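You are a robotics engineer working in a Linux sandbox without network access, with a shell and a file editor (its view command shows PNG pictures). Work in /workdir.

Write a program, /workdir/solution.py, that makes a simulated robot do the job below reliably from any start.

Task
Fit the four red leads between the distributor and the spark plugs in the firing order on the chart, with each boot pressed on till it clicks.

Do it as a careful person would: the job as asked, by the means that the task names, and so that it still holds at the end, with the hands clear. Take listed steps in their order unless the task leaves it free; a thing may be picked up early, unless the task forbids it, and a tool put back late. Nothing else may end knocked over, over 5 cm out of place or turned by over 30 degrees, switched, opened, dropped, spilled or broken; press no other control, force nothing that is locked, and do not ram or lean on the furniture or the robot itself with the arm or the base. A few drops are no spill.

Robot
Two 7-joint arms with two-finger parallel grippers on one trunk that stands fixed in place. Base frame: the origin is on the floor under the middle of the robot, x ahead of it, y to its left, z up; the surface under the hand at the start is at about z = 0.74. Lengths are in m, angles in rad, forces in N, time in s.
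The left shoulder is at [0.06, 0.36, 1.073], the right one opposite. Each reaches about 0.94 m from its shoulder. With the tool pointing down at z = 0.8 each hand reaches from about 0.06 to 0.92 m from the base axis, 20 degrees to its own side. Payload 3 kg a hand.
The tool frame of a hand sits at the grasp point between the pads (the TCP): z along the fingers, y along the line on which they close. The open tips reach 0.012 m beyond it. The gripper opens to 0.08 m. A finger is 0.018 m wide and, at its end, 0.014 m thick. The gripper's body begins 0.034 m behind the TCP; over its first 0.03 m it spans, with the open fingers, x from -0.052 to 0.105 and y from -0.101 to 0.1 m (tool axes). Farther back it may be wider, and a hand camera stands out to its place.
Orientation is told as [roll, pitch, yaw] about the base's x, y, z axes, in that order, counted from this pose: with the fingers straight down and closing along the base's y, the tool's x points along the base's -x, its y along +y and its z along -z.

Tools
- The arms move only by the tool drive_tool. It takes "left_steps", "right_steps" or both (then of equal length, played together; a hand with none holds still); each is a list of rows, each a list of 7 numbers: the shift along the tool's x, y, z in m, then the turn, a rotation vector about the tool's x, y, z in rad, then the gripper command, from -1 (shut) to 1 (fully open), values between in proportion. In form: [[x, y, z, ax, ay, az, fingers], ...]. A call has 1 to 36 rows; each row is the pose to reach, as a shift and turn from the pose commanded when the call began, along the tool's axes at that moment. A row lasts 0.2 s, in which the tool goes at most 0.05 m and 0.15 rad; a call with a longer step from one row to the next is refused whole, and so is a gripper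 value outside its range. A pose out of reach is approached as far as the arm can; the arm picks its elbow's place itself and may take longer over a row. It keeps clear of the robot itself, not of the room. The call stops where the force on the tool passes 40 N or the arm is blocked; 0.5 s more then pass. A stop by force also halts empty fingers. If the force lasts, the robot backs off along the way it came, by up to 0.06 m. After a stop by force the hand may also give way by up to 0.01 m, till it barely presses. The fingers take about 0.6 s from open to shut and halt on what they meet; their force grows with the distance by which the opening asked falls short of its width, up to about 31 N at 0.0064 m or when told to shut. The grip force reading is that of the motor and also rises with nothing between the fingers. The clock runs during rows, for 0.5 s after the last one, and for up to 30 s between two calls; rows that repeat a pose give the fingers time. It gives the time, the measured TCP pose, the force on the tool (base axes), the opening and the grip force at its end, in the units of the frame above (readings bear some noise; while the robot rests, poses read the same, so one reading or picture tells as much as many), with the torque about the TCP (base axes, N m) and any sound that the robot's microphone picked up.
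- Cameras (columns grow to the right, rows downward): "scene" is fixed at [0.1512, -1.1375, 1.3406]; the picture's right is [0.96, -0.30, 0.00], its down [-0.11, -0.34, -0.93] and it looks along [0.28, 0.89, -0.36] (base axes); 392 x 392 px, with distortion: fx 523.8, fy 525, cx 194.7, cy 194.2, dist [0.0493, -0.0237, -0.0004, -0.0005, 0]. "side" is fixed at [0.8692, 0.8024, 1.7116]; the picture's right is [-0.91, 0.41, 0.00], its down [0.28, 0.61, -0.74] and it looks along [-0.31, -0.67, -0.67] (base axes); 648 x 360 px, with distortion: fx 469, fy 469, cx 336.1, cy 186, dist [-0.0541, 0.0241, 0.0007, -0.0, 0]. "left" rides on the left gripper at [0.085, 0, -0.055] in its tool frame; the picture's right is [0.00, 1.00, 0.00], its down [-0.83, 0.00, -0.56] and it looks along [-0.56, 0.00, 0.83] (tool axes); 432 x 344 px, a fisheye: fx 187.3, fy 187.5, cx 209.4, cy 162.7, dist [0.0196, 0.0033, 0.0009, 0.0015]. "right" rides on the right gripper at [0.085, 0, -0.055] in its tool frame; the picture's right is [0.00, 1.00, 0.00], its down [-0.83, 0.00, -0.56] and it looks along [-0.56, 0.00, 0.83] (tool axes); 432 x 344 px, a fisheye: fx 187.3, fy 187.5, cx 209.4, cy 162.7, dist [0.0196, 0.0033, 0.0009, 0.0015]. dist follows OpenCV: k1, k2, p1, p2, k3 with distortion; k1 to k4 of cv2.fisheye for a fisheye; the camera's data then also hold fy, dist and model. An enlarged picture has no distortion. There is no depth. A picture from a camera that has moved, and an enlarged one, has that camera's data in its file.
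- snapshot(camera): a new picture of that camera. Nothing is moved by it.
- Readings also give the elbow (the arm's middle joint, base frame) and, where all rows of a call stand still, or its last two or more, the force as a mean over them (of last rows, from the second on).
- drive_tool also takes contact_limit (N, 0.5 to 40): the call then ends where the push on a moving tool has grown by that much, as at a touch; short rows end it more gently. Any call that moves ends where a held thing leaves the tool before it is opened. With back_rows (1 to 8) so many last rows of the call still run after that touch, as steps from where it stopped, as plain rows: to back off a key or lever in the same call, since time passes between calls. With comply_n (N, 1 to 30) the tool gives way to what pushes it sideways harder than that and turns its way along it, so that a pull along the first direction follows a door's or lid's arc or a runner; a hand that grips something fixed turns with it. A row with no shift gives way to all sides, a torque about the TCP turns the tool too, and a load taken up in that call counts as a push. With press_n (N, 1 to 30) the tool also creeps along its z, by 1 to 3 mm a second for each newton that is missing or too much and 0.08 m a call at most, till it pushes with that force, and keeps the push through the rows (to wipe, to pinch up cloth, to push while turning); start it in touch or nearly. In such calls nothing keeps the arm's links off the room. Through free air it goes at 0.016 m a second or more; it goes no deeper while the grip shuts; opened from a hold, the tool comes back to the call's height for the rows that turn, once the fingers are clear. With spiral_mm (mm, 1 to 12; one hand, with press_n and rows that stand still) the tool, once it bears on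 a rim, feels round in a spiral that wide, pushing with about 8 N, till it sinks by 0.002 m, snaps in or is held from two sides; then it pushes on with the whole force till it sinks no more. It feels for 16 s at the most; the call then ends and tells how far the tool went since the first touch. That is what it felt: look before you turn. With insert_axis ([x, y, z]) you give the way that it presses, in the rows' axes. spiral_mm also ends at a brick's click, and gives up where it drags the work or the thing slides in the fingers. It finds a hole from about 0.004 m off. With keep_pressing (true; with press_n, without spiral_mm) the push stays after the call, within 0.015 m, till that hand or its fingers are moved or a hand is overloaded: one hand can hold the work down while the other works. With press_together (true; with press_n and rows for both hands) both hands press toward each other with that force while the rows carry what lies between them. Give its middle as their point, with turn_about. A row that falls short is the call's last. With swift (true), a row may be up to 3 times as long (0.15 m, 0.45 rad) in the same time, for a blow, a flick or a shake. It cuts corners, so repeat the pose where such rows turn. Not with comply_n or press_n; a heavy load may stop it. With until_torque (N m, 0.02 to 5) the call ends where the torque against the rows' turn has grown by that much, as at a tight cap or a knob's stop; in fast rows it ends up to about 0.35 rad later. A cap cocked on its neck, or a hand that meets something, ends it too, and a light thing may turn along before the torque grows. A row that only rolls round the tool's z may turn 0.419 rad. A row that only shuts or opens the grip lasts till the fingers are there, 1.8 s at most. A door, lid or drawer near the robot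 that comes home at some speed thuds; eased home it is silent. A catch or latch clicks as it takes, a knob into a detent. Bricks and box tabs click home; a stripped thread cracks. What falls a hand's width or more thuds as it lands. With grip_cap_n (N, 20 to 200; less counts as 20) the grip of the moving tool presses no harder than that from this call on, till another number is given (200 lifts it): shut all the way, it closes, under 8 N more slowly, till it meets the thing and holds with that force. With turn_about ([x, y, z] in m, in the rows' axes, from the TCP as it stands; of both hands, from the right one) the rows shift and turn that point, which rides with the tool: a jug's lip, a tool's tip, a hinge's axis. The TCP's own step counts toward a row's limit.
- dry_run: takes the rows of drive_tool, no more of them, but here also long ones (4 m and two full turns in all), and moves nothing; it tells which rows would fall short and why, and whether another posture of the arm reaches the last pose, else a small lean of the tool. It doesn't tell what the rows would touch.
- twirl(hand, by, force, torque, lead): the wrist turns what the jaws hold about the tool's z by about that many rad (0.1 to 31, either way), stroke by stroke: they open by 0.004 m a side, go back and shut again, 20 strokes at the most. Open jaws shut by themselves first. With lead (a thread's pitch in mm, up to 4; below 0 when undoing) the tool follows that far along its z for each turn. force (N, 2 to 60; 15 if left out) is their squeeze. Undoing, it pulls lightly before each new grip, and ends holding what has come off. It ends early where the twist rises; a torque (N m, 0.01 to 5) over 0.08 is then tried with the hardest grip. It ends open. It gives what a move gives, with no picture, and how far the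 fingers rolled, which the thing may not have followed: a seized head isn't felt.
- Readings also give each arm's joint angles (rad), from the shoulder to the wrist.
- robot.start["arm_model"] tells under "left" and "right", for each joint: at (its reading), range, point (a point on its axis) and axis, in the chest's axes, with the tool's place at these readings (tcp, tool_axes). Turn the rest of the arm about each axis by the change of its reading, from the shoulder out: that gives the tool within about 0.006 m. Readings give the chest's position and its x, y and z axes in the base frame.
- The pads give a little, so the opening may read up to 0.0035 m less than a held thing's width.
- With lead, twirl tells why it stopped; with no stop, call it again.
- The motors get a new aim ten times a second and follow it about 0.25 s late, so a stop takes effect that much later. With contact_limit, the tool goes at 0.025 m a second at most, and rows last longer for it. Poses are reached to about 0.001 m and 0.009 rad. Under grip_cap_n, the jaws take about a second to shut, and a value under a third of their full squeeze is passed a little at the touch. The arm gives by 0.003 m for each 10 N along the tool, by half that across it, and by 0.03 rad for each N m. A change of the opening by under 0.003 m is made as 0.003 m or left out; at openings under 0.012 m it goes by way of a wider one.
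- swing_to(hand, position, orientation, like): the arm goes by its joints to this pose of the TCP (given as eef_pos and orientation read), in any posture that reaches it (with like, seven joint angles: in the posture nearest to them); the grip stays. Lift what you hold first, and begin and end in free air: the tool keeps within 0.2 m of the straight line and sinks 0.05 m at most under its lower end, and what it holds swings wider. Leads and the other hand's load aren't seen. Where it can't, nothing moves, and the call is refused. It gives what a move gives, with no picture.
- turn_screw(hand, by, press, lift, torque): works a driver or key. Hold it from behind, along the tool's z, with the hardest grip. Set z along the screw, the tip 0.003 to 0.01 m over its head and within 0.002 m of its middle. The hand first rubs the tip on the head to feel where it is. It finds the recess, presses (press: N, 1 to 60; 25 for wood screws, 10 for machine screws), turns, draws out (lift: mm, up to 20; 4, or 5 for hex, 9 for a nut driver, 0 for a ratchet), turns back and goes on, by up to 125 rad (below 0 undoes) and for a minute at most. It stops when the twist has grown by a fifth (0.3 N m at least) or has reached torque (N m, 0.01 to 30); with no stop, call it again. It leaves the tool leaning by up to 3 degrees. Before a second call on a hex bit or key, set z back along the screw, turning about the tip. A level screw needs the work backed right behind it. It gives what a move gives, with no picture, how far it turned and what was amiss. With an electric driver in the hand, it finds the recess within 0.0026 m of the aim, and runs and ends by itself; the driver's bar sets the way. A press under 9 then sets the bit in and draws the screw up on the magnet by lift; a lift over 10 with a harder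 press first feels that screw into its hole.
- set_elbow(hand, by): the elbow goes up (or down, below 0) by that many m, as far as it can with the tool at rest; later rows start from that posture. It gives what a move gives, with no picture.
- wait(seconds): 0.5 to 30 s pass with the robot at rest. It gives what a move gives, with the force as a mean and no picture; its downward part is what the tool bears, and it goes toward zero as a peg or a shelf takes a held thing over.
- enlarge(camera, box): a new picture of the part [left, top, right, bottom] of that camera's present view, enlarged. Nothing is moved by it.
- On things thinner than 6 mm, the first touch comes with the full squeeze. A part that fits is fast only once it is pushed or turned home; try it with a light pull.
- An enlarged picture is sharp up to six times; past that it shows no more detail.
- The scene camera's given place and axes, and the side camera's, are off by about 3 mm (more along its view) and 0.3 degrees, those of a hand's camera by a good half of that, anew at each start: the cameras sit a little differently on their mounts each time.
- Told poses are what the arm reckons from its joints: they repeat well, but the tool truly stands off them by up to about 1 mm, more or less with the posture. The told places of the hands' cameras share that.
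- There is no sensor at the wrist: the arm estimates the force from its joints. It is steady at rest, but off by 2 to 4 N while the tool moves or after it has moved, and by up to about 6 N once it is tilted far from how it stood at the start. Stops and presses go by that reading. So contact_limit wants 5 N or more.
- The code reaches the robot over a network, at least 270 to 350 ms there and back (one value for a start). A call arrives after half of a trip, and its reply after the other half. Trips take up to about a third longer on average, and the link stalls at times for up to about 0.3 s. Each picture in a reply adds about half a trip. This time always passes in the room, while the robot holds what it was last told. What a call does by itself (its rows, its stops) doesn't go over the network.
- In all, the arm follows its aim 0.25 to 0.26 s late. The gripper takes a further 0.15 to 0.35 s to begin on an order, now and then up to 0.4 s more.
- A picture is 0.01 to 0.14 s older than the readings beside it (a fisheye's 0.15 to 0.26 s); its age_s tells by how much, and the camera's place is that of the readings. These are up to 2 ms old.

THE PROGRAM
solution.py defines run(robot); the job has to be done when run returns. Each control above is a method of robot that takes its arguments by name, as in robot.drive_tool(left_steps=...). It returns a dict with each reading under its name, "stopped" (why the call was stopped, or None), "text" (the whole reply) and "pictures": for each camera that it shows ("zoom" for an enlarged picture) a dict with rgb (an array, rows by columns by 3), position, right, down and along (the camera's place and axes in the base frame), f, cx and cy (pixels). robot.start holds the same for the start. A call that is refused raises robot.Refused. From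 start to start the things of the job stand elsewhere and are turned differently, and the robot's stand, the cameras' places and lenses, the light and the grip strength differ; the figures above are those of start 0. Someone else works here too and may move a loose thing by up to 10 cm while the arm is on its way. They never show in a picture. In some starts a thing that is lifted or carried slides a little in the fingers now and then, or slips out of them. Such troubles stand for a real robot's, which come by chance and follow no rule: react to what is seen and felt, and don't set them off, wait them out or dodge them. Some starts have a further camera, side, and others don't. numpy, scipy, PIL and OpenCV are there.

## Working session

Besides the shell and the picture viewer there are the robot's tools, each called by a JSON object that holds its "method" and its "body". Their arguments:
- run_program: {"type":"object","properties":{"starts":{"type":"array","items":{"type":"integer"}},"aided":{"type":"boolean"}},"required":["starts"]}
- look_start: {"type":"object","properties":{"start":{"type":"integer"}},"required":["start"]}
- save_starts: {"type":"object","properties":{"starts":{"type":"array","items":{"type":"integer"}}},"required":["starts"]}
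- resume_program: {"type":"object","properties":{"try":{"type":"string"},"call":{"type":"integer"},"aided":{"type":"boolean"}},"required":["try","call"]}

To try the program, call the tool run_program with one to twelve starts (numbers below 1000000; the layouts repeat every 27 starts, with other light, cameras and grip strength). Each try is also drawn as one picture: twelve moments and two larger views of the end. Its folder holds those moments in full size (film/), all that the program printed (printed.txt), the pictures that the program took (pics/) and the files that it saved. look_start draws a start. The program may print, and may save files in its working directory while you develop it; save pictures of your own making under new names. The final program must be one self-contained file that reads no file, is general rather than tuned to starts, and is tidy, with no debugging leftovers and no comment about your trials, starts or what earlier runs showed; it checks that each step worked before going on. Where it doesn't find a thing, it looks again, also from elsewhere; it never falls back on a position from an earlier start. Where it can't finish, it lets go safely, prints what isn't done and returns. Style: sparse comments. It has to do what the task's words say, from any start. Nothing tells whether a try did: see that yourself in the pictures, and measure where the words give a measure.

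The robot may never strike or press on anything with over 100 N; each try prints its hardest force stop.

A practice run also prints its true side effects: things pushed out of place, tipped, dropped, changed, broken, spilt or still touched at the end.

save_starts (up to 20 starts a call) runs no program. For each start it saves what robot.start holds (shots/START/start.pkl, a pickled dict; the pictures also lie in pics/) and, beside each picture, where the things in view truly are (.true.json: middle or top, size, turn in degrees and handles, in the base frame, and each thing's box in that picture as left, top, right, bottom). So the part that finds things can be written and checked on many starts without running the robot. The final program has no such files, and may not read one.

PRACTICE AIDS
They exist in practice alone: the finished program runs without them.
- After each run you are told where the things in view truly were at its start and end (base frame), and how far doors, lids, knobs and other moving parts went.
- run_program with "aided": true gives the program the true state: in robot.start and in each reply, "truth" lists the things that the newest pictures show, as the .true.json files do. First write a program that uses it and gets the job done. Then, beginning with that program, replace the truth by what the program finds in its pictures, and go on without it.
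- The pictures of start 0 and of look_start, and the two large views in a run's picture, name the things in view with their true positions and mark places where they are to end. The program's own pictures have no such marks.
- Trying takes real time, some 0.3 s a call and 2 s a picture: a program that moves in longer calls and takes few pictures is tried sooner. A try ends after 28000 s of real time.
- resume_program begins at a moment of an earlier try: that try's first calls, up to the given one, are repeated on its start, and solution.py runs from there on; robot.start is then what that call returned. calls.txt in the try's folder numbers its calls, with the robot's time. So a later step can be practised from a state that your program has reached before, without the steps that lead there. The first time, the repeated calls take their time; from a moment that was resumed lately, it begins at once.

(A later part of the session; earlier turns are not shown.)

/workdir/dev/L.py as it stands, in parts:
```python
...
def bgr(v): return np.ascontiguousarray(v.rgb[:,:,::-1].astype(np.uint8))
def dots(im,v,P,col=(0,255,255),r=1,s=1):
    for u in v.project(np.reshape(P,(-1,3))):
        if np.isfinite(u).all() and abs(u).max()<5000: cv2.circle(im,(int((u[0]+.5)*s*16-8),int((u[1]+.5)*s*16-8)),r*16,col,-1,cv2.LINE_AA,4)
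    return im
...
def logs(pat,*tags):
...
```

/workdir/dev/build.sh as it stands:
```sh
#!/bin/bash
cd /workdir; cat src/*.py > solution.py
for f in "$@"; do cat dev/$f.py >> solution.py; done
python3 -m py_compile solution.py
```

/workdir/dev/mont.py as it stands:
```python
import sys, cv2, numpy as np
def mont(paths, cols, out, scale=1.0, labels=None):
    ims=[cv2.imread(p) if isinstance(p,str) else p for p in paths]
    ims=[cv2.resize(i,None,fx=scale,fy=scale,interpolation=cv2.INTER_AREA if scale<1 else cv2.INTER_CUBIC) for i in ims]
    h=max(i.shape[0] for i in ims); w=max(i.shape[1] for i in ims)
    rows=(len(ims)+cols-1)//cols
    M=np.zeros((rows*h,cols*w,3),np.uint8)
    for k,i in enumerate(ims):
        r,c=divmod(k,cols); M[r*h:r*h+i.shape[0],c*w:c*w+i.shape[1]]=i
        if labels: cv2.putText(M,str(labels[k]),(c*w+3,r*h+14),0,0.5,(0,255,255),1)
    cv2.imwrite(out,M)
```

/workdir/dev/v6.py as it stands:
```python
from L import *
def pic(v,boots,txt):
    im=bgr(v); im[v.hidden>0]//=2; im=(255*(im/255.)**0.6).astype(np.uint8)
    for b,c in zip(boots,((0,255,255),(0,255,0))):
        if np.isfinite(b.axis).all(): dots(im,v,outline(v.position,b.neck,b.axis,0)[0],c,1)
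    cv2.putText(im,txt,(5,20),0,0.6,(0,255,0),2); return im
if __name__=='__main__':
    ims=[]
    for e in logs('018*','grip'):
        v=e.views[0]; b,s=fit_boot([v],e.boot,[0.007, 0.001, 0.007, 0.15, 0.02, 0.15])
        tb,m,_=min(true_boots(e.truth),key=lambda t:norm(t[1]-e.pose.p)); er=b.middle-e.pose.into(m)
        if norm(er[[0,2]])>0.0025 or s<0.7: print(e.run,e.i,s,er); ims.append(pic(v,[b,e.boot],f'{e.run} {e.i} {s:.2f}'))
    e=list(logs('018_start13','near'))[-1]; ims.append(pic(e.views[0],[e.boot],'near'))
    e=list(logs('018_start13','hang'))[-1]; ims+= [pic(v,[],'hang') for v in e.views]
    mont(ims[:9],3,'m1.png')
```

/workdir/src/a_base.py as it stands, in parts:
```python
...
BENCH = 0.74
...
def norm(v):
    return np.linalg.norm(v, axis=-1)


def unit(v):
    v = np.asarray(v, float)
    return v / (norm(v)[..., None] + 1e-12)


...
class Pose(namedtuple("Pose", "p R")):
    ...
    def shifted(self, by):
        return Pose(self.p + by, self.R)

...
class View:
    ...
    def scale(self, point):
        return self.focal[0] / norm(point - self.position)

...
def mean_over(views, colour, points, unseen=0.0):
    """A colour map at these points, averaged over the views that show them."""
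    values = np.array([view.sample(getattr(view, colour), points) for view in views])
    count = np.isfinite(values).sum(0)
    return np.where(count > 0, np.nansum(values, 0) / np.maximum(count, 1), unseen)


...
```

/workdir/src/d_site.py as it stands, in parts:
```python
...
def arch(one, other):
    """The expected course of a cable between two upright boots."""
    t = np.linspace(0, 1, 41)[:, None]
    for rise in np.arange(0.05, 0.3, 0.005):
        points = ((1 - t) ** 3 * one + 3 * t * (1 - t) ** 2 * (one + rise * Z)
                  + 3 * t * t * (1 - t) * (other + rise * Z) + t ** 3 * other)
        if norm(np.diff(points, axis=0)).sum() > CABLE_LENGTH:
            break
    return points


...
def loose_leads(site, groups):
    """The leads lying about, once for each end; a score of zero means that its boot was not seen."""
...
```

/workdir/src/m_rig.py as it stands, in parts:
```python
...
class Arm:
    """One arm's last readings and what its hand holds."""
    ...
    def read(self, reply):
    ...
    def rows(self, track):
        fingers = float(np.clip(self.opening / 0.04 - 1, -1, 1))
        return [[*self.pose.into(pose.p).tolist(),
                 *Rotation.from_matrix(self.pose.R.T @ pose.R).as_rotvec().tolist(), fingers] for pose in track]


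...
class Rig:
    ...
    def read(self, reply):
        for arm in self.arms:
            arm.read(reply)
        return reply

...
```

{"method": "run_program", "body": {"starts": [2,7,3,4,5,8,9,10], "aided": true}}

```text
start 2: the program ran to its end; ended at 898 s after 537 calls; force stops 0; side effects: none; picture: runs/025_start2/film.png
truly, at the start (base frame, m): red plug lead middle [0.26, 0.132, 0.744]; lead boot middle [0.253, 0.304, 0.749], turned -2.0 degrees; lead boot middle [0.268, -0.04, 0.749], turned -5.0 degrees; red plug lead middle [0.295, 0.064, 0.744]; lead boot middle [0.284, 0.236, 0.749], turned -2.0 degrees; lead boot middle [0.306, -0.107, 0.749], turned -172.0 degrees; red plug lead middle [0.547, 0.039, 0.751]; lead boot middle [0.485, 0.199, 0.749], turned 23.0 degrees; lead boot middle [0.576, -0.129, 0.75], turned -175.0 degrees; red plug lead middle [0.519, -0.12, 0.744]; lead boot middle [0.589, 0.037, 0.749], turned 23.0 degrees; lead boot middle [0.463, -0.282, 0.749], turned 163.0 degrees; firing order chart middle [0.703, -0.014, 0.873], turned -96.0 degrees; brown mailer right lid wing middle [0.722, -0.442, 0.741], turned to 0.0 degrees (shut 90.0, open 0.0)
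truly, at the end (base frame, m): red plug lead middle [0.385, -0.102, 0.946]; lead boot middle [0.422, -0.022, 0.895], turned -176.0 degrees; lead boot middle [0.399, -0.151, 0.835], turned -89.0 degrees; red plug lead middle [0.401, 0.052, 0.928]; lead boot middle [0.4, 0.086, 0.835], turned -53.0 degrees; lead boot middle [0.377, -0.021, 0.895], turned -177.0 degrees; red plug lead middle [0.509, -0.008, 0.747]; lead boot middle [0.477, 0.161, 0.75], turned -166.0 degrees; lead boot middle [0.553, -0.174, 0.751], turned 9.0 degrees; red plug lead middle [0.394, -0.04, 0.923]; lead boot middle [0.422, 0.022, 0.895], turned -93.0 degrees; lead boot middle [0.4, -0.085, 0.834], turned -112.0 degrees
truly, parts that move: brown mailer right lid wing turns from 90 (shut) to 0 (open) degrees: 0 at the start, 0 to 0 on the way, 0 at the end; brown mailer tuck flap turns from 90 (shut) to 0 (open) degrees: -0 at the start, -0 to -0 on the way, -0 at the end
Trying again: an arm did not get where it was sent
Trying again: the fingers met something on the way down
Trying again: the fingers met something on the way down
Trying again: the fingers met something on the way down
Trying again: the fingers met something on the way down
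Trying again: the fingers met something on the way down
Trying again: the fingers met something on the way down
Not done: the lead for plug 1 is not fitted.

start 7: the program ran to its end; ended at 732 s after 451 calls; force stops 0; side effects: ht boot2a on the floor; ht boot2b on the floor; picture: runs/025_start7/film.png
truly, at the start (base frame, m): red plug lead middle [0.44, 0.256, 0.742]; lead boot middle [0.53, 0.395, 0.708], turned -21.0 degrees; lead boot middle [0.339, 0.118, 0.74], turned 143.0 degrees; red plug lead middle [0.43, 0.054, 0.745]; lead boot middle [0.397, 0.223, 0.752], turned -18.0 degrees; lead boot middle [0.465, -0.115, 0.749], turned -168.0 degrees; red plug lead middle [0.676, 0.037, 0.744]; lead boot middle [0.679, 0.209, 0.749], turned -5.0 degrees; lead boot middle [0.674, -0.135, 0.749], turned -8.0 degrees; red plug lead middle [0.697, -0.034, 0.744]; lead boot middle [0.708, 0.138, 0.749], turned -9.0 degrees; lead boot middle [0.687, -0.206, 0.749], turned -179.0 degrees; firing order chart middle [0.851, -0.019, 0.873], turned -94.0 degrees
truly, at the end (base frame, m): red plug lead middle [0.563, -0.099, 0.949]; lead boot middle [0.572, -0.028, 0.895], turned 94.0 degrees; lead boot middle [0.55, -0.136, 0.835], turned 82.0 degrees; red plug lead middle [0.269, 0.106, 0.004]; lead boot middle [0.252, -0.065, 0.009], turned -4.0 degrees; lead boot middle [0.294, 0.276, 0.009], turned -10.0 degrees; red plug lead middle [0.552, -0.149, 0.952]; lead boot middle [0.572, -0.072, 0.896], turned -137.0 degrees; lead boot middle [0.55, -0.2, 0.835], turned -45.0 degrees; red plug lead middle [0.542, -0.007, 0.953]; lead boot middle [0.55, 0.035, 0.835], turned -87.0 degrees; lead boot middle [0.528, -0.072, 0.895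], turned -113.0 degrees
truly, parts that move: brown mailer right lid wing turns from 90 (shut) to 0 (open) degrees: 0 at the start, 0 to 0 on the way, 0 at the end; brown mailer right back ear turns from 90 (shut) to 0 (open) degrees: 0 at the start, 0 to 0 on the way, 0 at the end
Trying again: no loose lead was found that a hand can take
Trying again: no loose lead was found that a hand can take
Trying again: no loose lead was found that a hand can take
Trying again: no loose lead was found that a hand can take
Trying again: no loose lead was found that a hand can take
Trying again: no loose lead was found that a hand can take
Not done: the lead for plug 1 is not fitted.

start 3: the program ran to its end; ended at 810 s after 494 calls; force stops 0; side effects: none; picture: runs/025_start3/film.png
truly, at the start (base frame, m): red plug lead middle [0.298, 0.088, 0.744]; lead boot middle [0.316, 0.259, 0.749], turned -7.0 degrees; lead boot middle [0.284, -0.083, 0.749], turned 0.0 degrees; red plug lead middle [0.271, -0.001, 0.744]; lead boot middle [0.289, 0.17, 0.749], turned 12.0 degrees; lead boot middle [0.254, -0.172, 0.749], turned 179.0 degrees; red plug lead middle [0.504, 0.113, 0.744]; lead boot middle [0.512, 0.285, 0.749], turned -7.0 degrees; lead boot middle [0.497, -0.059, 0.749], turned -10.0 degrees; red plug lead middle [0.565, 0.029, 0.744]; lead boot middle [0.567, 0.201, 0.749], turned -6.0 degrees; lead boot middle [0.563, -0.143, 0.749], turned -176.0 degrees; firing order chart middle [0.716, 0.023, 0.873], turned -97.0 degrees; brown mailer right lid wing middle [0.722, -0.442, 0.741], turned to 0.0 degrees (shut 90.0, open 0.0); bearing shell carton middle [0.9, -0.25, 0.75], turned 176.0 degrees; brown mailer right back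 ear middle [0.821, -0.431, 0.741], turned to 0.0 degrees (shut 90.0, open 0.0)
truly, at the end (base frame, m): red plug lead middle [0.398, 0.098, 0.951]; lead boot middle [0.4, 0.15, 0.835], turned -25.0 degrees; lead boot middle [0.378, 0.022, 0.896], turned 173.0 degrees; red plug lead middle [0.393, 0.046, 0.952]; lead boot middle [0.4, 0.086, 0.834], turned -134.0 degrees; lead boot middle [0.378, -0.022, 0.896], turned -76.0 degrees; red plug lead middle [0.401, -0.046, 0.952]; lead boot middle [0.422, 0.022, 0.895], turned -145.0 degrees; lead boot middle [0.4, -0.085, 0.835], turned -46.0 degrees; red plug lead middle [0.404, -0.091, 0.952]; lead boot middle [0.422, -0.022, 0.895], turned 178.0 degrees; lead boot middle [0.4, -0.15, 0.834], turned -90.0 degrees
truly, parts that move: brown mailer right lid wing turns from 90 (shut) to 0 (open) degrees: 0 at the start, 0 to 0 on the way, 0 at the end; brown mailer right back ear turns from 90 (shut) to 0 (open) degrees: 0 at the start, 0 to 0 on the way, 0 at the end
Trying again: an arm did not get where it was sent
Trying again: an arm did not get where it was sent

start 4: the program ran to its end; ended at 678 s after 407 calls; force stops 0; side effects: none; picture: runs/025_start4/film.png
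truly, at the start (base frame, m): red plug lead middle [0.347, -0.062, 0.744]; lead boot middle [0.337, 0.109, 0.749], turned -1.0 degrees; lead boot middle [0.357, -0.234, 0.749], turned -4.0 degrees; red plug lead middle [0.39, -0.118, 0.744]; lead boot middle [0.385, 0.054, 0.749], turned -4.0 degrees; lead boot middle [0.396, -0.29, 0.749], turned -174.0 degrees; red plug lead middle [0.615, 0.062, 0.744]; lead boot middle [0.634, 0.233, 0.749], turned -7.0 degrees; lead boot middle [0.591, -0.109, 0.749], turned -13.0 degrees; red plug lead middle [0.597, -0.196, 0.744]; lead boot middle [0.633, -0.027, 0.749], turned -14.0 degrees; lead boot middle [0.561, -0.364, 0.749], turned 152.0 degrees; firing order chart middle [0.823, -0.014, 0.873], turned -97.0 degrees
truly, at the end (base frame, m): red plug lead middle [0.497, 0.048, 0.951]; lead boot middle [0.5, 0.1, 0.834], turned -28.0 degrees; lead boot middle [0.478, -0.028, 0.896], turned 172.0 degrees; red plug lead middle [0.493, -0.005, 0.953]; lead boot middle [0.5, 0.036, 0.835], turned -89.0 degrees; lead boot middle [0.478, -0.072, 0.896], turned -77.0 degrees; red plug lead middle [0.503, -0.148, 0.951]; lead boot middle [0.522, -0.072, 0.896], turned -139.0 degrees; lead boot middle [0.5, -0.2, 0.834], turned -38.0 degrees; red plug lead middle [0.513, -0.097, 0.953]; lead boot middle [0.522, -0.028, 0.895], turned -89.0 degrees; lead boot middle [0.5, -0.135, 0.835], turned -111.0 degrees
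truly, parts that move: brown mailer right lid wing turns from 90 (shut) to 0 (open) degrees: 0 at the start, 0 to 0 on the way, 0 at the end; brown mailer tuck flap turns from 90 (shut) to 0 (open) degrees: -0 at the start, -0 to -0 on the way, -0 at the end; brown mailer lid turns from 90 (shut) to 0 (open) degrees: -0 at the start, -0 to -0 on the way, -0 at the end

start 5: the program ran to its end; ended at 768 s after 451 calls; force stops 0; side effects: none; picture: runs/025_start5/film.png
truly, at the start (base frame, m): red plug lead middle [0.411, 0.008, 0.744]; lead boot middle [0.408, 0.18, 0.749], turned -3.0 degrees; lead boot middle [0.415, -0.164, 0.749], turned -6.0 degrees; red plug lead middle [0.444, -0.07, 0.744]; lead boot middle [0.45, 0.102, 0.749], turned -8.0 degrees; lead boot middle [0.437, -0.242, 0.749], turned -178.0 degrees; red plug lead middle [0.665, -0.096, 0.744]; lead boot middle [0.664, 0.076, 0.749], turned -4.0 degrees; lead boot middle [0.667, -0.268, 0.749], turned -7.0 degrees; red plug lead middle [0.7, -0.171, 0.744]; lead boot middle [0.697, 0.002, 0.749], turned -5.0 degrees; lead boot middle [0.704, -0.342, 0.749], turned -175.0 degrees; leaflet middle [0.622, -0.69, 0.873], turned 90.0 degrees
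truly, at the end (base frame, m): red plug lead middle [0.553, -0.149, 0.951]; lead boot middle [0.572, -0.072, 0.896], turned -143.0 degrees; lead boot middle [0.55, -0.2, 0.834], turned -37.0 degrees; red plug lead middle [0.543, -0.006, 0.954]; lead boot middle [0.55, 0.035, 0.835], turned -87.0 degrees; lead boot middle [0.528, -0.072, 0.896], turned -112.0 degrees; red plug lead middle [0.543, 0.047, 0.952]; lead boot middle [0.55, 0.1, 0.835], turned -142.0 degrees; lead boot middle [0.528, -0.028, 0.895], turned -101.0 degrees; red plug lead middle [0.563, -0.096, 0.953]; lead boot middle [0.572, -0.028, 0.896], turned -89.0 degrees; lead boot middle [0.55, -0.135, 0.834], turned -112.0 degrees
truly, parts that move: brown mailer right lid wing turns from 90 (shut) to 0 (open) degrees: 0 at the start, 0 to 0 on the way, 0 at the end; brown mailer tuck flap turns from 90 (shut) to 0 (open) degrees: -0 at the start, -0 to -0 on the way, -0 at the end; brown mailer right back ear turns from 90 (shut) to 0 (open) degrees: 0 at the start, 0 to 0 on the way, 0 at the end
Trying again: the lead slipped out of the fingers

start 8: the program ran to its end; ended at 733 s after 415 calls; force stops 0; side effects: none; picture: runs/025_start8/film.png
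truly, at the start (base frame, m): red plug lead middle [0.346, 0.031, 0.744]; lead boot middle [0.349, 0.203, 0.749], turned -5.0 degrees; lead boot middle [0.344, -0.141, 0.749], turned -8.0 degrees; red plug lead middle [0.382, -0.094, 0.744]; lead boot middle [0.388, 0.078, 0.749], turned -8.0 degrees; lead boot middle [0.376, -0.266, 0.749], turned -178.0 degrees; red plug lead middle [0.581, -0.131, 0.744]; lead boot middle [0.596, 0.041, 0.749], turned -10.0 degrees; lead boot middle [0.566, -0.302, 0.749], turned -13.0 degrees; red plug lead middle [0.666, -0.098, 0.744]; lead boot middle [0.662, 0.074, 0.749], turned -4.0 degrees; lead boot middle [0.671, -0.27, 0.749], turned -174.0 degrees; firing order chart middle [0.807, 0.003, 0.873], turned -93.0 degrees; brown mailer right lid wing middle [0.822, -0.492, 0.741], turned to 0.0 degrees (shut 90.0, open 0.0)
truly, at the end (base frame, m): red plug lead middle [0.487, 0.046, 0.951]; lead boot middle [0.5, 0.1, 0.834], turned -138.0 degrees; lead boot middle [0.478, -0.028, 0.895], turned -72.0 degrees; red plug lead middle [0.489, -0.004, 0.953]; lead boot middle [0.5, 0.035, 0.835], turned -134.0 degrees; lead boot middle [0.478, -0.072, 0.896], turned -82.0 degrees; red plug lead middle [0.514, -0.144, 0.951]; lead boot middle [0.522, -0.072, 0.895], turned 6.0 degrees; lead boot middle [0.5, -0.2, 0.834], turned 176.0 degrees; red plug lead middle [0.517, -0.097, 0.952]; lead boot middle [0.522, -0.028, 0.895], turned -88.0 degrees; lead boot middle [0.5, -0.135, 0.835], turned -112.0 degrees
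truly, parts that move: brown mailer right lid wing turns from 90 (shut) to 0 (open) degrees: 0 at the start, 0 to 0 on the way, 0 at the end; brown mailer right back ear turns from 90 (shut) to 0 (open) degrees: 0 at the start, 0 to 0 on the way, 0 at the end; brown mailer tuck flap turns from 90 (shut) to 0 (open) degrees: -0 at the start, -0 to -0 on the way, -0 at the end

start 9: the program ran to its end; ended at 703 s after 418 calls; force stops 0; side effects: none; picture: runs/025_start9/film.png
truly, at the start (base frame, m): red plug lead middle [0.397, -0.065, 0.744]; lead boot middle [0.398, 0.107, 0.749], turned -5.0 degrees; lead boot middle [0.397, -0.237, 0.749], turned -8.0 degrees; red plug lead middle [0.445, -0.139, 0.744]; lead boot middle [0.435, 0.032, 0.749], turned -2.0 degrees; lead boot middle [0.455, -0.311, 0.749], turned -172.0 degrees; red plug lead middle [0.652, 0.078, 0.744]; lead boot middle [0.63, 0.248, 0.749], turned 3.0 degrees; lead boot middle [0.674, -0.093, 0.749], turned 0.0 degrees; red plug lead middle [0.691, -0.095, 0.744]; lead boot middle [0.686, 0.077, 0.749], turned -4.0 degrees; lead boot middle [0.697, -0.267, 0.749], turned -174.0 degrees
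truly, at the end (base frame, m): red plug lead middle [0.543, 0.046, 0.952]; lead boot middle [0.55, 0.1, 0.835], turned -137.0 degrees; lead boot middle [0.528, -0.028, 0.895], turned -114.0 degrees; red plug lead middle [0.545, -0.006, 0.953]; lead boot middle [0.55, 0.035, 0.834], turned -133.0 degrees; lead boot middle [0.528, -0.072, 0.896], turned -113.0 degrees; red plug lead middle [0.554, -0.149, 0.952]; lead boot middle [0.572, -0.072, 0.895], turned -142.0 degrees; lead boot middle [0.55, -0.2, 0.835], turned -38.0 degrees; red plug lead middle [0.563, -0.095, 0.953]; lead boot middle [0.572, -0.028, 0.896], turned -90.0 degrees; lead boot middle [0.55, -0.135, 0.835], turned -66.0 degrees
truly, parts that move: brown mailer right lid wing turns from 90 (shut) to 0 (open) degrees: 0 at the start, 0 to 0 on the way, 0 at the end; brown mailer right back ear turns from 90 (shut) to 0 (open) degrees: 0 at the start, 0 to 0 on the way, 0 at the end; brown mailer tuck flap turns from 90 (shut) to 0 (open) degrees: -0 at the start, -0 to -0 on the way, -0 at the end

start 10: the program ran to its end; ended at 923 s after 533 calls; force stops 0; side effects: none; picture: runs/025_start10/film.png
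truly, at the start (base frame, m): red plug lead middle [0.357, -0.018, 0.744]; lead boot middle [0.365, 0.154, 0.749], turned -7.0 degrees; lead boot middle [0.35, -0.19, 0.749], turned -10.0 degrees; red plug lead middle [0.395, -0.017, 0.744]; lead boot middle [0.402, 0.155, 0.749], turned -8.0 degrees; lead boot middle [0.389, -0.188, 0.749], turned -178.0 degrees; red plug lead middle [0.601, 0.01, 0.744]; lead boot middle [0.607, 0.182, 0.749], turned -7.0 degrees; lead boot middle [0.595, -0.162, 0.749], turned -10.0 degrees; red plug lead middle [0.657, -0.053, 0.744]; lead boot middle [0.645, 0.119, 0.749], turned -2.0 degrees; lead boot middle [0.669, -0.224, 0.749], turned -171.0 degrees; firing order chart middle [0.83, 0.047, 0.873], turned -77.0 degrees
truly, at the end (base frame, m): red plug lead middle [0.494, -0.007, 0.952]; lead boot middle [0.5, 0.035, 0.834], turned 93.0 degrees; lead boot middle [0.479, -0.072, 0.896], turned 52.0 degrees; red plug lead middle [0.497, 0.043, 0.952]; lead boot middle [0.5, 0.1, 0.835], turned -28.0 degrees; lead boot middle [0.478, -0.028, 0.896], turned 175.0 degrees; red plug lead middle [0.503, -0.149, 0.951]; lead boot middle [0.522, -0.072, 0.895], turned -139.0 degrees; lead boot middle [0.5, -0.2, 0.834], turned -40.0 degrees; red plug lead middle [0.513, -0.096, 0.953]; lead boot middle [0.522, -0.028, 0.895], turned -88.0 degrees; lead boot middle [0.5, -0.135, 0.835], turned -111.0 degrees
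truly, parts that move: brown mailer right lid wing turns from 90 (shut) to 0 (open) degrees: 0 at the start, 0 to 0 on the way, 0 at the end; brown mailer right back ear turns from 90 (shut) to 0 (open) degrees: 0 at the start, 0 to 0 on the way, 0 at the end
Trying again: the lead slipped out of the fingers
Trying again: the lead is no longer where it was seen
Trying again: the lead is no longer where it was seen
Trying again: the free end of the lead was not found
Trying again: the free end of the lead was not found
```

```bash
cd /workdir; for s in 2 7; do echo "== $s"; grep -E "pick|close|TROUBLE|!!|shut" runs/025_start$s/notes.txt | cut -c1-190 | head -44; done
```

```text
== 2
50 c32 pick 9 right -1 0.91 0 37 0.032 [0.46 -0.28 0.76] err [0.4 -1.5 0.0] tilt 90/90
57 c36 close 0.912 [-0.4 1.2 0.1]
62 c38 shut right 0.0175
85 c50 shut left 0.0175
110 c65 shut right 0.0175
218 c136 pick 6 left 0.22 0.968 0 37 0.032 [0.25 0.30 0.76] err [1.0 0.4 -0.1] tilt 90/90
225 c140 close 0.97 [-1.2 -1.3 -0.3]
231 c142 shut left 0.0175
256 c154 shut right 0.0175
282 c168 !! None ['left hand out of reach, approached as far as the arm can: row 4 (row 4: the arm is stretched; short by 0.011 m and 0.105 rad)']
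282 c168 TROUBLE an arm did not get where it was sent
283 c169 !! None ['left hand out of reach, approached as far as the arm can: row 1 (row 1: the arm is stretched; short by 0.01 m and 0.087 rad)']
316 c194 shut left 0.0175
346 c212 shut right 0.0175
446 c276 pick 4 left 0.676 0.955 0 37 0.037 [0.28 0.25 0.76] err [0.4 0.6 -0.1] tilt 90/90
453 c280 close 0.911 [-0.1 -1.4 -0.3]
458 c282 shut left 0.0175
481 c294 shut right 0.0175
509 c310 shut left 0.0175
605 c371 pick 2 right 6.04 0.893 0.14 0 0.0692 [0.51 -0.02 0.75] err [0.9 -1.4 -1.9] tilt 90/84
612 c375 close 1 [2.1 0.6 -0.0]
615 c376 TROUBLE the fingers met something on the way down
655 c400 pick 2 right 7.72 0.929 0.11 0 0.051 [0.52 -0.05 0.75] err [0.7 -1.5 -1.9] tilt 90/84
663 c404 close 1 [0.8 0.2 -0.0]
666 c405 TROUBLE the fingers met something on the way down
709 c431 pick 2 right 8.07 0.842 0.14 0 0.0692 [0.51 -0.02 0.75] err [-2.1 -2.5 -2.1] tilt 90/84
717 c435 close 1 [-0.1 -0.0 0.0]
720 c436 TROUBLE the fingers met something on the way down
760 c460 pick 2 right 10.3 0.879 0.1 0 0.0399 [0.52 -0.06 0.75] err [1.0 -1.4 -1.9] tilt 90/84
767 c464 close 1 [0.7 0.2 -0.0]
770 c465 TROUBLE the fingers met something on the way down
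811 c490 pick 2 right 11.6 0.934 0.15 0 0.0692 [0.51 -0.01 0.75] err [0.5 -1.5 -1.9] tilt 90/84
818 c494 close 1 [-1.5 -0.4 0.0]
822 c495 TROUBLE the fingers met something on the way down
863 c520 pick 2 right 10.3 0.861 0.08 0 0.0399 [0.53 -0.08 0.75] err [-2.3 -2.8 -2.1] tilt 90/84
870 c524 close 1 [-0.4 -0.1 0.0]
873 c525 TROUBLE the fingers met something on the way down
== 7
49 c31 pick 8 left -0.742 0.856 0.14 0 0.0268 [0.45 0.26 0.75] err [-2.1 -0.6 0.3] tilt 67/68
56 c35 close 1 [-1.4 0.8 0.0]
61 c37 shut left 0.006
86 c49 shut right 0.0175
115 c65 shut left 0.0175
223 c134 pick 4 left -0.476 0.979 0 37 0.0444 [0.68 0.21 0.76] err [-2.3 0.4 -0.1] tilt 90/90
230 c138 close 0.917 [0.3 -0.9 -0.1]
236 c140 shut left 0.0168
261 c152 shut right 0.0179
292 c168 shut left 0.0173
399 c234 pick 2 right 2.1 0.963 0 -7.37e-15 0.0558 [0.69 -0.22 0.76] err [-1.0 0.1 -0.0] tilt 90/90
406 c238 close 0.714 [0.0 1.0 0.2]
411 c240 shut right 0.017
435 c252 shut left 0.0175
465 c270 shut right 0.0177
564 c330 TROUBLE no loose lead was found that a hand can take
596 c353 TROUBLE no loose lead was found that a hand can take
625 c374 TROUBLE no loose lead was found that a hand can take
656 c397 TROUBLE no loose lead was found that a hand can take
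684 c418 TROUBLE no loose lead was found that a hand can take
717 c441 TROUBLE no loose lead was found that a hand can take
```

```bash
cd /workdir && for s in 3 5; do echo "== $s"; grep -B2 -E "TROUBLE" runs/025_start$s/notes.txt | cut -c1-220; done; echo == 10; grep -E "pick|close|TROUBLE|!!|hang|share" runs/025_start10/notes.txt | cut -c1-170
```

```text
== 3
270 c165 hang 2 1 off [32.2 -12.4 9.3] 17.7 err [-1.6 -1.7 -0.8] tilt 18/17
273 c166 !! None ['left hand out of reach, approached as far as the arm can: row 3 (row 3: the arm is stretched; short by 0.007 m and 0.052 rad)']
273 c166 TROUBLE an arm did not get where it was sent
--
449 c285 pick 4 left 0.785 0.934 0 4.69e-14 0.032 [0.32 0.26 0.75] err [0.8 -0.6 -0.1] tilt 90/90
455 c288 !! None ["left hand out of reach, approached as far as the arm can: row 1 (row 1: the arm would meet the robot's body; short by 0.03 m and 0.0 rad)"]
455 c288 TROUBLE an arm did not get where it was sent
== 5
234 c137 shut right 0.017
235 c138 !! stopped in row 4 (right hand): the held thing left the tool; the commanded pose is now the measured one []
235 c138 TROUBLE the lead slipped out of the fingers
== 10
49 c31 pick 8 right -1.03 0.855 0 37 0.032 [0.67 -0.22 0.76] err [-0.5 -2.0 0.0] tilt 90/90
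56 c35 close 0.861 [-0.0 0.3 0.2]
77 c45 hang 2 1 off [1.2 3.0 2.0] 17.4 err [0.2 -0.7 -0.1] tilt 17/16
94 c54 share 1
104 c61 hang 2 1 off [3.6 1.6 -1.6] 15.2 err [0.4 1.0 -0.7] tilt 15/14
227 c131 pick 6 left -0.333 0.943 0 4.59e-14 0.032 [0.61 0.18 0.76] err [-0.3 0.2 0.0] tilt 90/90
233 c135 close 0.738 [0.1 -0.8 0.6]
240 c138 !! stopped in row 4 (left hand): the held thing left the tool; the commanded pose is now the measured one []
240 c138 TROUBLE the lead slipped out of the fingers
289 c166 pick 10 left -4.17 0.776 0 37 0.037 [0.40 0.08 0.81] err [2.1 -73.6 56.5] tilt 83/90
295 c170 close 0.425 [24.7 -10.2 9.9]
295 c170 TROUBLE the lead is no longer where it was seen
344 c198 pick 7 left -1.71 0.644 0 -12 0.037 [0.40 0.10 0.80] err [-6.3 -63.8 54.5] tilt 79/90
350 c202 close 0.223 [6.6 -2.3 14.9]
350 c202 TROUBLE the lead is no longer where it was seen
393 c229 pick 6 left 1.18 0.945 0 18 0.037 [0.60 0.18 0.76] err [0.2 0.0 0.0] tilt 90/90
400 c233 close 0.869 [-0.1 -1.0 0.9]
421 c243 hang 2 1 off [-5.8 -2.2 -0.1] 18.2 err [0.2 0.8 -1.1] tilt 18/16
437 c252 share 1
451 c259 hang 2 1 off [-30.6 0.0 4.7] 16.5 err [1.2 -1.2 -0.4] tilt 17/16
567 c327 pick 4 right 3.62 0.929 0.03 0 0.051 [0.35 -0.14 0.75] err [-0.1 -0.9 -0.1] tilt 90/90
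574 c331 close 1 [-0.0 0.0 -0.0]
603 c345 TROUBLE the free end of the lead was not found
623 c359 TROUBLE the free end of the lead was not found
637 c369 hang 2 1 off [4.8 -4.6 -7.2] 16.2 err [4.8 7.5 5.5] tilt 16/21
654 c378 share 1
666 c385 hang 2 1 off [-18.0 15.1 5.1] 18.4 err [-0.0 0.6 -1.0] tilt 18/18
776 c451 pick 2 left 1.08 0.966 0 -6.98e-15 0.032 [0.40 0.18 0.75] err [-0.7 0.7 0.0] tilt 90/90
782 c455 close 0.824 [0.4 -1.0 0.9]
804 c465 hang 2 1 off [-3.0 -2.2 0.1] 17.9 err [-0.1 0.8 -1.0] tilt 18/16
819 c474 share 1
831 c481 hang 2 1 off [33.6 -9.1 11.1] 18.2 err [0.7 -0.2 -0.0] tilt 18/18
```

```bash
cd /workdir/dev && ls ../runs/025_start7/film | head -20; cat > y7.py <<'EOF'
from L import *
from v6 import pic
ims=[]
for run,tag,idx in eval(sys.argv[1]):
    e=list(logs(run,tag))[idx]
    for v in e.views:
        im=bgr(v); im[v.hidden>0]//=2
        if hasattr(e,'expected'): dots(im,v,e.expected,(0,255,255),4)
        if hasattr(e,'stretch'): dots(im,v,e.stretch,(0,255,255),2)
        im=cv2.resize(im,(300,300),interpolation=cv2.INTER_AREA); cv2.putText(im,f'{run[-6:]} {tag}{idx}',(3,14),0,0.45,(0,255,0),1); ims.append(im)
mont(ims,int(sys.argv[2]) if len(sys.argv)>2 else 5,'m1.png')
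EOF
python3 y7.py "[('025_start7','leads',0),('025_start7','close',0),('025_start7','hang',0),('025_start10','close',5),('025_start10','hang',4),('025_start10','hang',5)]"
```

```text
00_0s.png
01_23s.png
02_66s.png
03_89s.png
04_132s.png
05_164s.png
06_235s.png
07_292s.png
08_421s.png
09_520s.png
10_676s.png
11_732s.png
```

View /workdir/dev/m1.png

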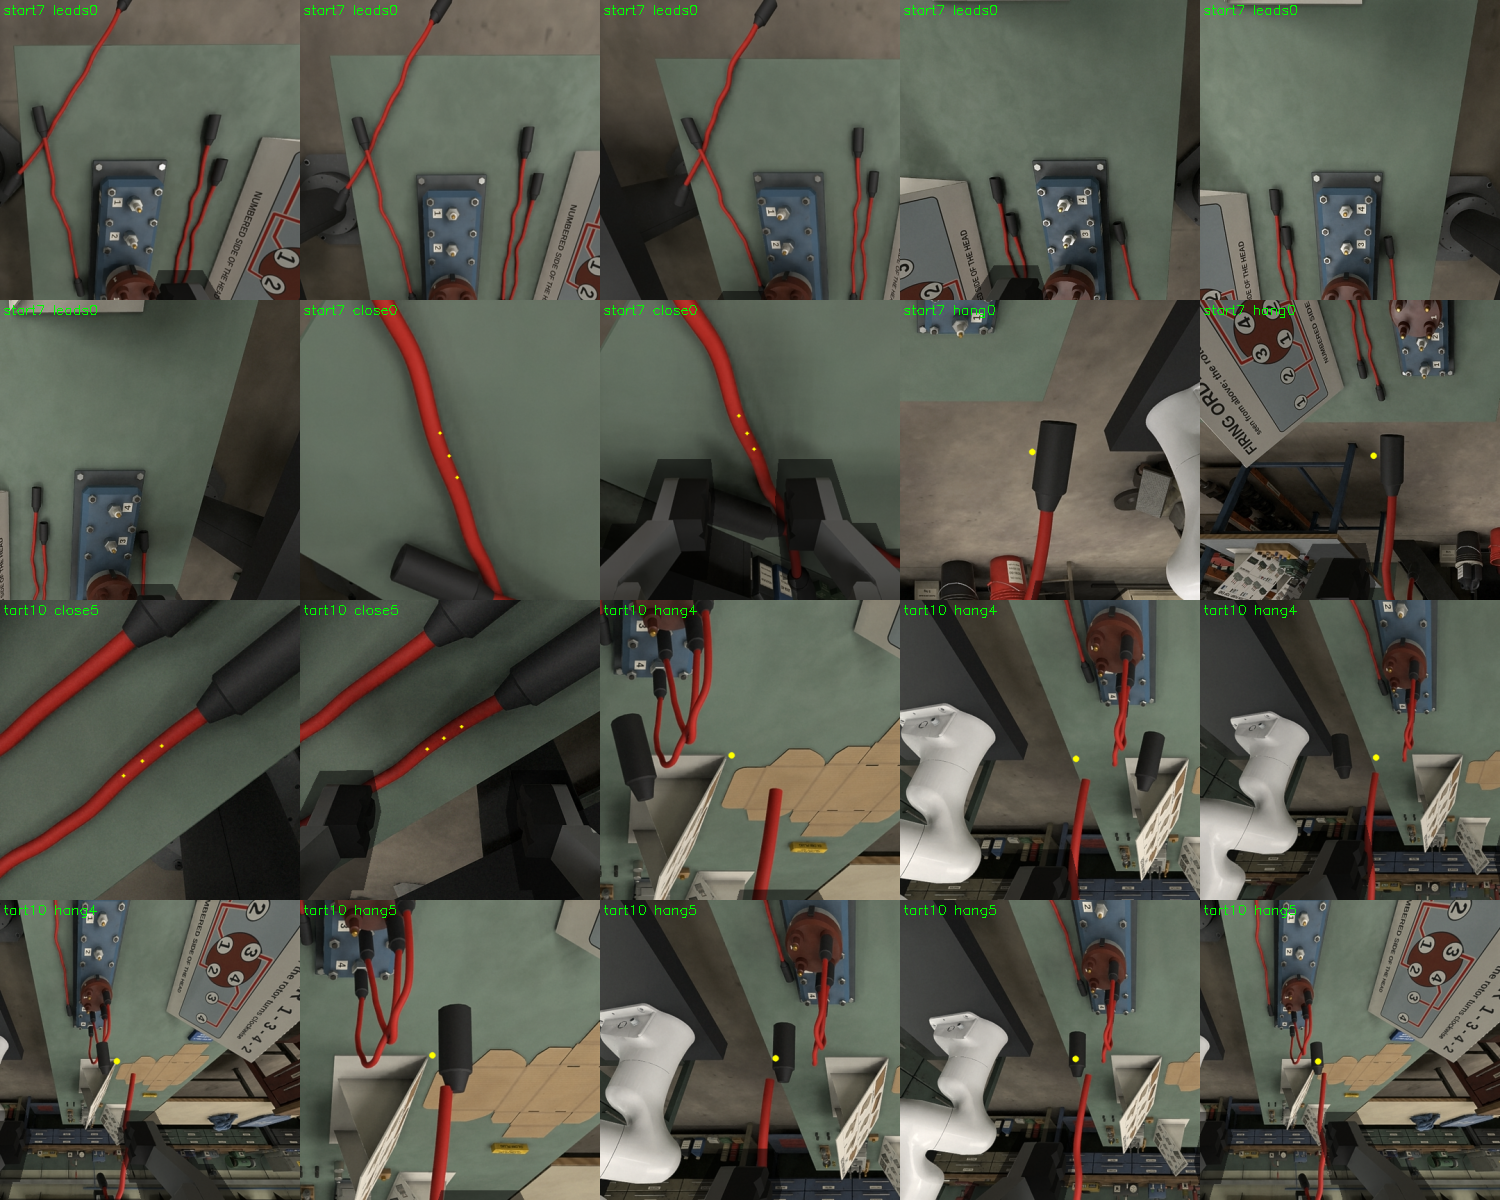

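View /workdir/runs/025_start7/film.png

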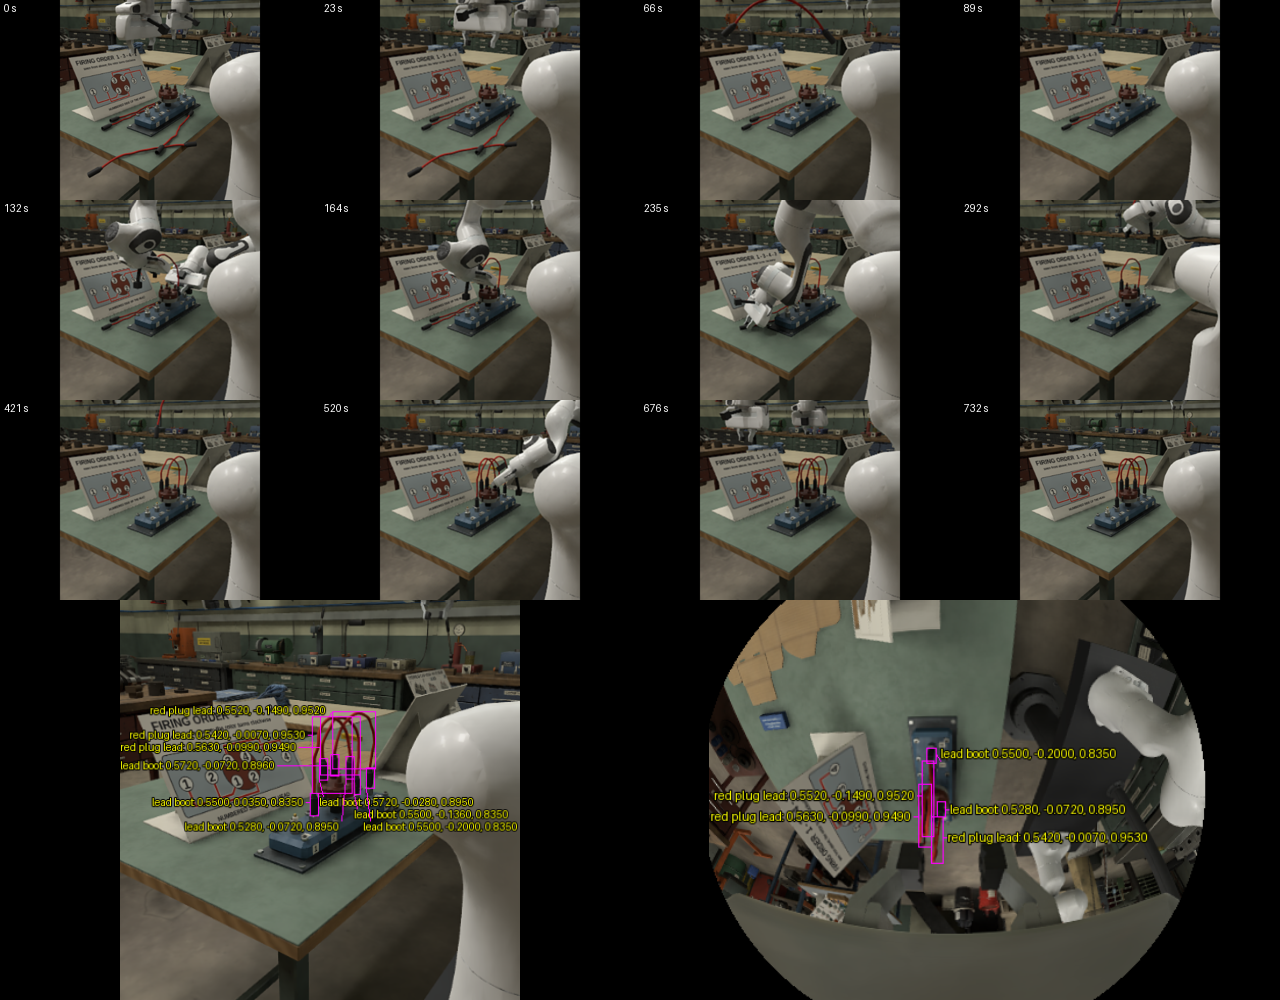

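```bash
cd /workdir && cat > dev/x8.py <<'EOF'

def run(robot):
    s=robot.start; arm=Arm.__new__(Arm); arm.name='right'; arm.boot=None; arm.read(s); arm.opening=arm.gap
    def show(r): print(r['t'],np.round(arm.pose.p*1000,1),np.round(arm.force),np.round(r['right_ft_torque'],2),np.round(arm.joints,2),r['right_elbow'],(r['stopped'] or '')[29:70])
    def step(d,n=2,**k):
        r=robot.drive_tool(right_steps=arm.rows([arm.pose.shifted(d*Z)]*n),**k); arm.read(r); show(r); return r
    show(s); print(np.round(arm.pose.R,2))
    r=step(-0.015,1,contact_limit=8); print(r['text'][:200])
    for i in range(8):
        step(-0.003)
        if norm(arm.force)>15: break
    robot.snapshot(camera='scene')
EOF
dev/build.sh x8; sed -n 370,378p runs/025_start2/calls.txt | tr '\n' ';'
cd dev && cat > y8.py <<'EOF'
from L import *
from scipy.ndimage import gaussian_filter1d
def heights(views,cable):
    side=unit(np.cross(np.gradient(cable,axis=0),Z))
    eyes=np.array([v.position for v in views]); w=1/norm(eyes-cable[:,None])**4; eye=(w@eyes)/w.sum(1,keepdims=True)
    up=eye-cable; up/=up[:,2:]
    levels=BENCH+np.arange(-0.004,0.03,0.001)
    pts=(cable[:,None]+(levels-cable[:,2:])[...,None]*up[:,None])[:,:,None]+np.arange(-0.004,0.0041,0.0005)[:,None]*side[:,None,None]
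    for v in views:
        if not hasattr(v,'ridge'): v.ridge=cv2.GaussianBlur(v.red,(0,0),0.002*v.scale(cable[15]))
    S=mean_over(views,'ridge',pts).max(-1)
    return levels[gaussian_filter1d(S,1.5,axis=0).argmax(1)]
if __name__=='__main__':
  for run,i in eval(sys.argv[1]):
    e=list(logs(run,'leads'))[i]; L=loose_leads(e.site,[e.views[:3],e.views[3:]]); print(run)
    pickle.dump([(tuple(l.boot),l.cable,l.score) for l in L],open(f'leads_{run}_{i}.pkl','wb'))
    for n,l in enumerate(L):
        h=heights(e.views,l.cable); cr=[]
        for m,o in enumerate(L):
            d=norm(l.cable[:,None,:2]-o.cable[:,:2]).min(1)
            if m!=n and d.min()<0.008 and np.median(d)>0.007: cr.append((m,int(d.argmin())))
        if cr: print(n,f'{l.score:.2f}',np.round(l.boot.neck,2),cr,' '.join(f'{(z-BENCH)*1000:2.0f}' for z in h))
EOF
python3 y8.py "[('022_start1',0),('022_start2',0),('025_start2',0),('022_start7',0),('025_start7',0),('022_start13',0)]"
```

```text
370 604.7 s swing_to;371 605.5 s dry_run;372 610.1 s drive_tool;373 610.5 s enlarge;374 612.2 s drive_tool;375 612.5 s enlarge;376 615.3 s drive_tool;377 617.3 s drive_tool;378 621.7 s drive_tool;022_start1
0 0.95 [ 0.7  -0.14  0.75] [(8, 11)] 17 17 15 11  9  9  9  9 11 12 14 15 17 18 19 20 21 21 21 21 22 23 23 23 22 20 19 18 19 22 23
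6 0.87 [0.69 0.15 0.75] [(8, 26)] 19 18 18 18 19 21 23 23 23 23 22 21 22 22 22 20 19 18 17 14 14 12 10  9  8  8  8 11 16 19 19
8 0.48 [ 0.71 -0.01  0.75] [(0, 4), (6, 12)] 12 12 12 12 12 11 11 -4 29 29 15  9  7  5  5  5  6  6  7  7  9  9  9  9  9  9 10 11 11 11 11
022_start2
2 0.93 [ 0.47 -0.26  0.75] [(6, 27), (7, 27)] 14 13 11  8  6  5  5  5  5  4  4  4  4  4  4  4  4  4  4  3  1  1  1  1  1  1  2  3  6  7  7
4 0.84 [0.58 0.02 0.75] [(6, 2), (7, 2)]  9  8  8  3  2  1  1  1  1  1  2  2  3  4  4  4  4  4  4  5  5  5  5  5  5  5  6  8 12 14 16
6 0.80 [0.49 0.18 0.75] [(2, 20), (4, 19), (8, 21)] 16 15 12 11 11 12 12 12 12 11 10 10 11 12 14 14 14 14 14 13 12 12 12 12 12 12 14 15 16 18 19
7 0.72 [ 0.57 -0.11  0.75] [(2, 10), (4, 11), (8, 9)] 17 16 16 15 13 12 12 11 11 13 13 13 14 14 14 14 13 11 10 10 10 11 12 13 12 12 11 11 12 15 16
8 0.55 [0.59 0.04 0.71] [(6, 6), (7, 6)] 29 29 24 17 12  4  2  2  2  1  1  1  1  2  3  4  4  4  4  4  4  4  4  4  4  4  4  4  4  6  6
025_start2
2 0.91 [ 0.47 -0.26  0.75] [(5, 27), (7, 27)] 14 13 11  8  6  5  4  4  4  4  4  4  4  4  4  5  5  3  3  2  2  2  1  1  1  2  3  5  6  8  9
4 0.85 [0.58 0.02 0.75] [(5, 3), (7, 2)]  9  9  7  4  3  1  1  1  1  1  1  2  3  4  5  5  4  4  4  4  4  4  4  5  5  5  5  8 12 14 16
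5 0.80 [0.49 0.18 0.75] [(2, 20), (4, 20), (8, 22)] 16 16 14 12 12 13 13 13 13 12 11 11 13 13 14 14 15 15 14 14 13 12 12 12 13 14 14 15 18 19 20
7 0.72 [ 0.57 -0.11  0.75] [(2, 10), (4, 10), (8, 9)] 18 17 16 16 14 13 13 13 13 12 13 15 15 15 15 15 14 13 11 11 11 12 13 14 14 13 12 12 13 16 17
8 0.43 [0.58 0.02 0.75] [(5, 6), (7, 5)]  3  4  7  7  6  3  2  1  1  1  1  1  1  2  3  5  5  5  5  4  5  5  5  5  5  5  5  5  5  6  6
022_start7
2 0.96 [0.68 0.19 0.75] [(8, 7)] 13 12 10  7  4  4  3  3  3  3  3  3  4  3  3  3  3  3  3  3  3  3  3  3  3  4  4  5  8  9  9
3 0.89 [0.4  0.2  0.75] [(4, 0), (7, 1)] 14 13 10  9  7  6  6  6  5  5  4  4  3  3  4  4  4  4  4  4  4  4  4  4  4  4  5  5  7  8  8
4 0.84 [0.52 0.38 0.72] [(3, 22), (6, 21)] -4 -4 -4 -4 -3  0  3  5  6  5  5  6  7  8  8  8  7  7  7  7  6  6  6  6  5  5  5  2 -1 -4 -4
5 0.79 [ 0.67 -0.11  0.74] [(8, 23)]  9  8  6  5  4  4  4  4  3  3  3  3  3  4  4  4  4  4  3  3  2  2  2  3  4  4  4  6  9 12 13
6 0.66 [ 0.46 -0.09  0.75] [(4, 30), (7, 30)]  9  9  7  6  5  4  4  4  4  4  4  4  4  4  4  4  4  4  3  4  4  4  5  5  6  6  6  8  9 10 10
7 0.48 [0.36 0.14 0.75] [(3, 7), (6, 8)]  3  4  4  5  5  5  5  5  6  6  7  7  8  8  8  8  8  6  6  6  6  6  5  3  1 -2 -4 -4 -4 -4 -4
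8 0.43 [ 0.69 -0.12  0.75] [(2, 30), (5, 29)]  4  4  4  4  3  3  3  3  3  3  3  3  3  3  3  3  3  3  3  3  4  5  7 10 13 17 21 29 29 29 29
025_start7
3 0.89 [0.4  0.2  0.75] [(4, 1), (7, 1)] 15 13 11  9  7  6  6  6  6  5  5  5  5  3  3  4  4  4  4  4  4  4  4  4  4  4  5  5  6  9  9
4 0.88 [0.52 0.38 0.72] [(3, 22), (6, 22)] -4 -4 -4 -4 -4  1  3  5  6  6  6  6  7  8  8  8  8  8  7  7  7  7  6  6  5  5  5  4  1  0 -3
6 0.66 [ 0.46 -0.09  0.75] [(4, 30), (7, 30)]  9  9  6  5  5  4  4  4  4  4  4  4  4  4  4  4  4  4  4  4  4  5  5  6  6  6  8  9 10 12 14
7 0.47 [0.36 0.14 0.75] [(3, 7), (6, 8)]  3  4  4  5  5  5  6  6  8  8  8  8  8  8  8  8  8  7  7  6  6  6  6  5  3  0 -4 -4 -4 -4 -4
022_start13
0 0.95 [0.43 0.18 0.75] [(2, 17)] 13 12  9  6  5  5  5  5  5  4  4  4  3  4  4  4  4  4  3  3  3  3  3  3  3  3  4  4  4 10 12
2 0.93 [ 0.42 -0.23  0.75] [(0, 25), (7, 25)] 15 13 10  6  4  3  5  5  5  2  2  2  4  4  4  4  4  4  4  4  4  3  3  3  4  4  4  4  4  4  4
7 0.82 [ 0.41 -0.11  0.75] [(2, 13)] 12 10  5  5  4  4  3  3  3  3  3  3  3  4  4  4  4  4  5  5  5  4  4  4  4  4  5  6 10 13 15
```

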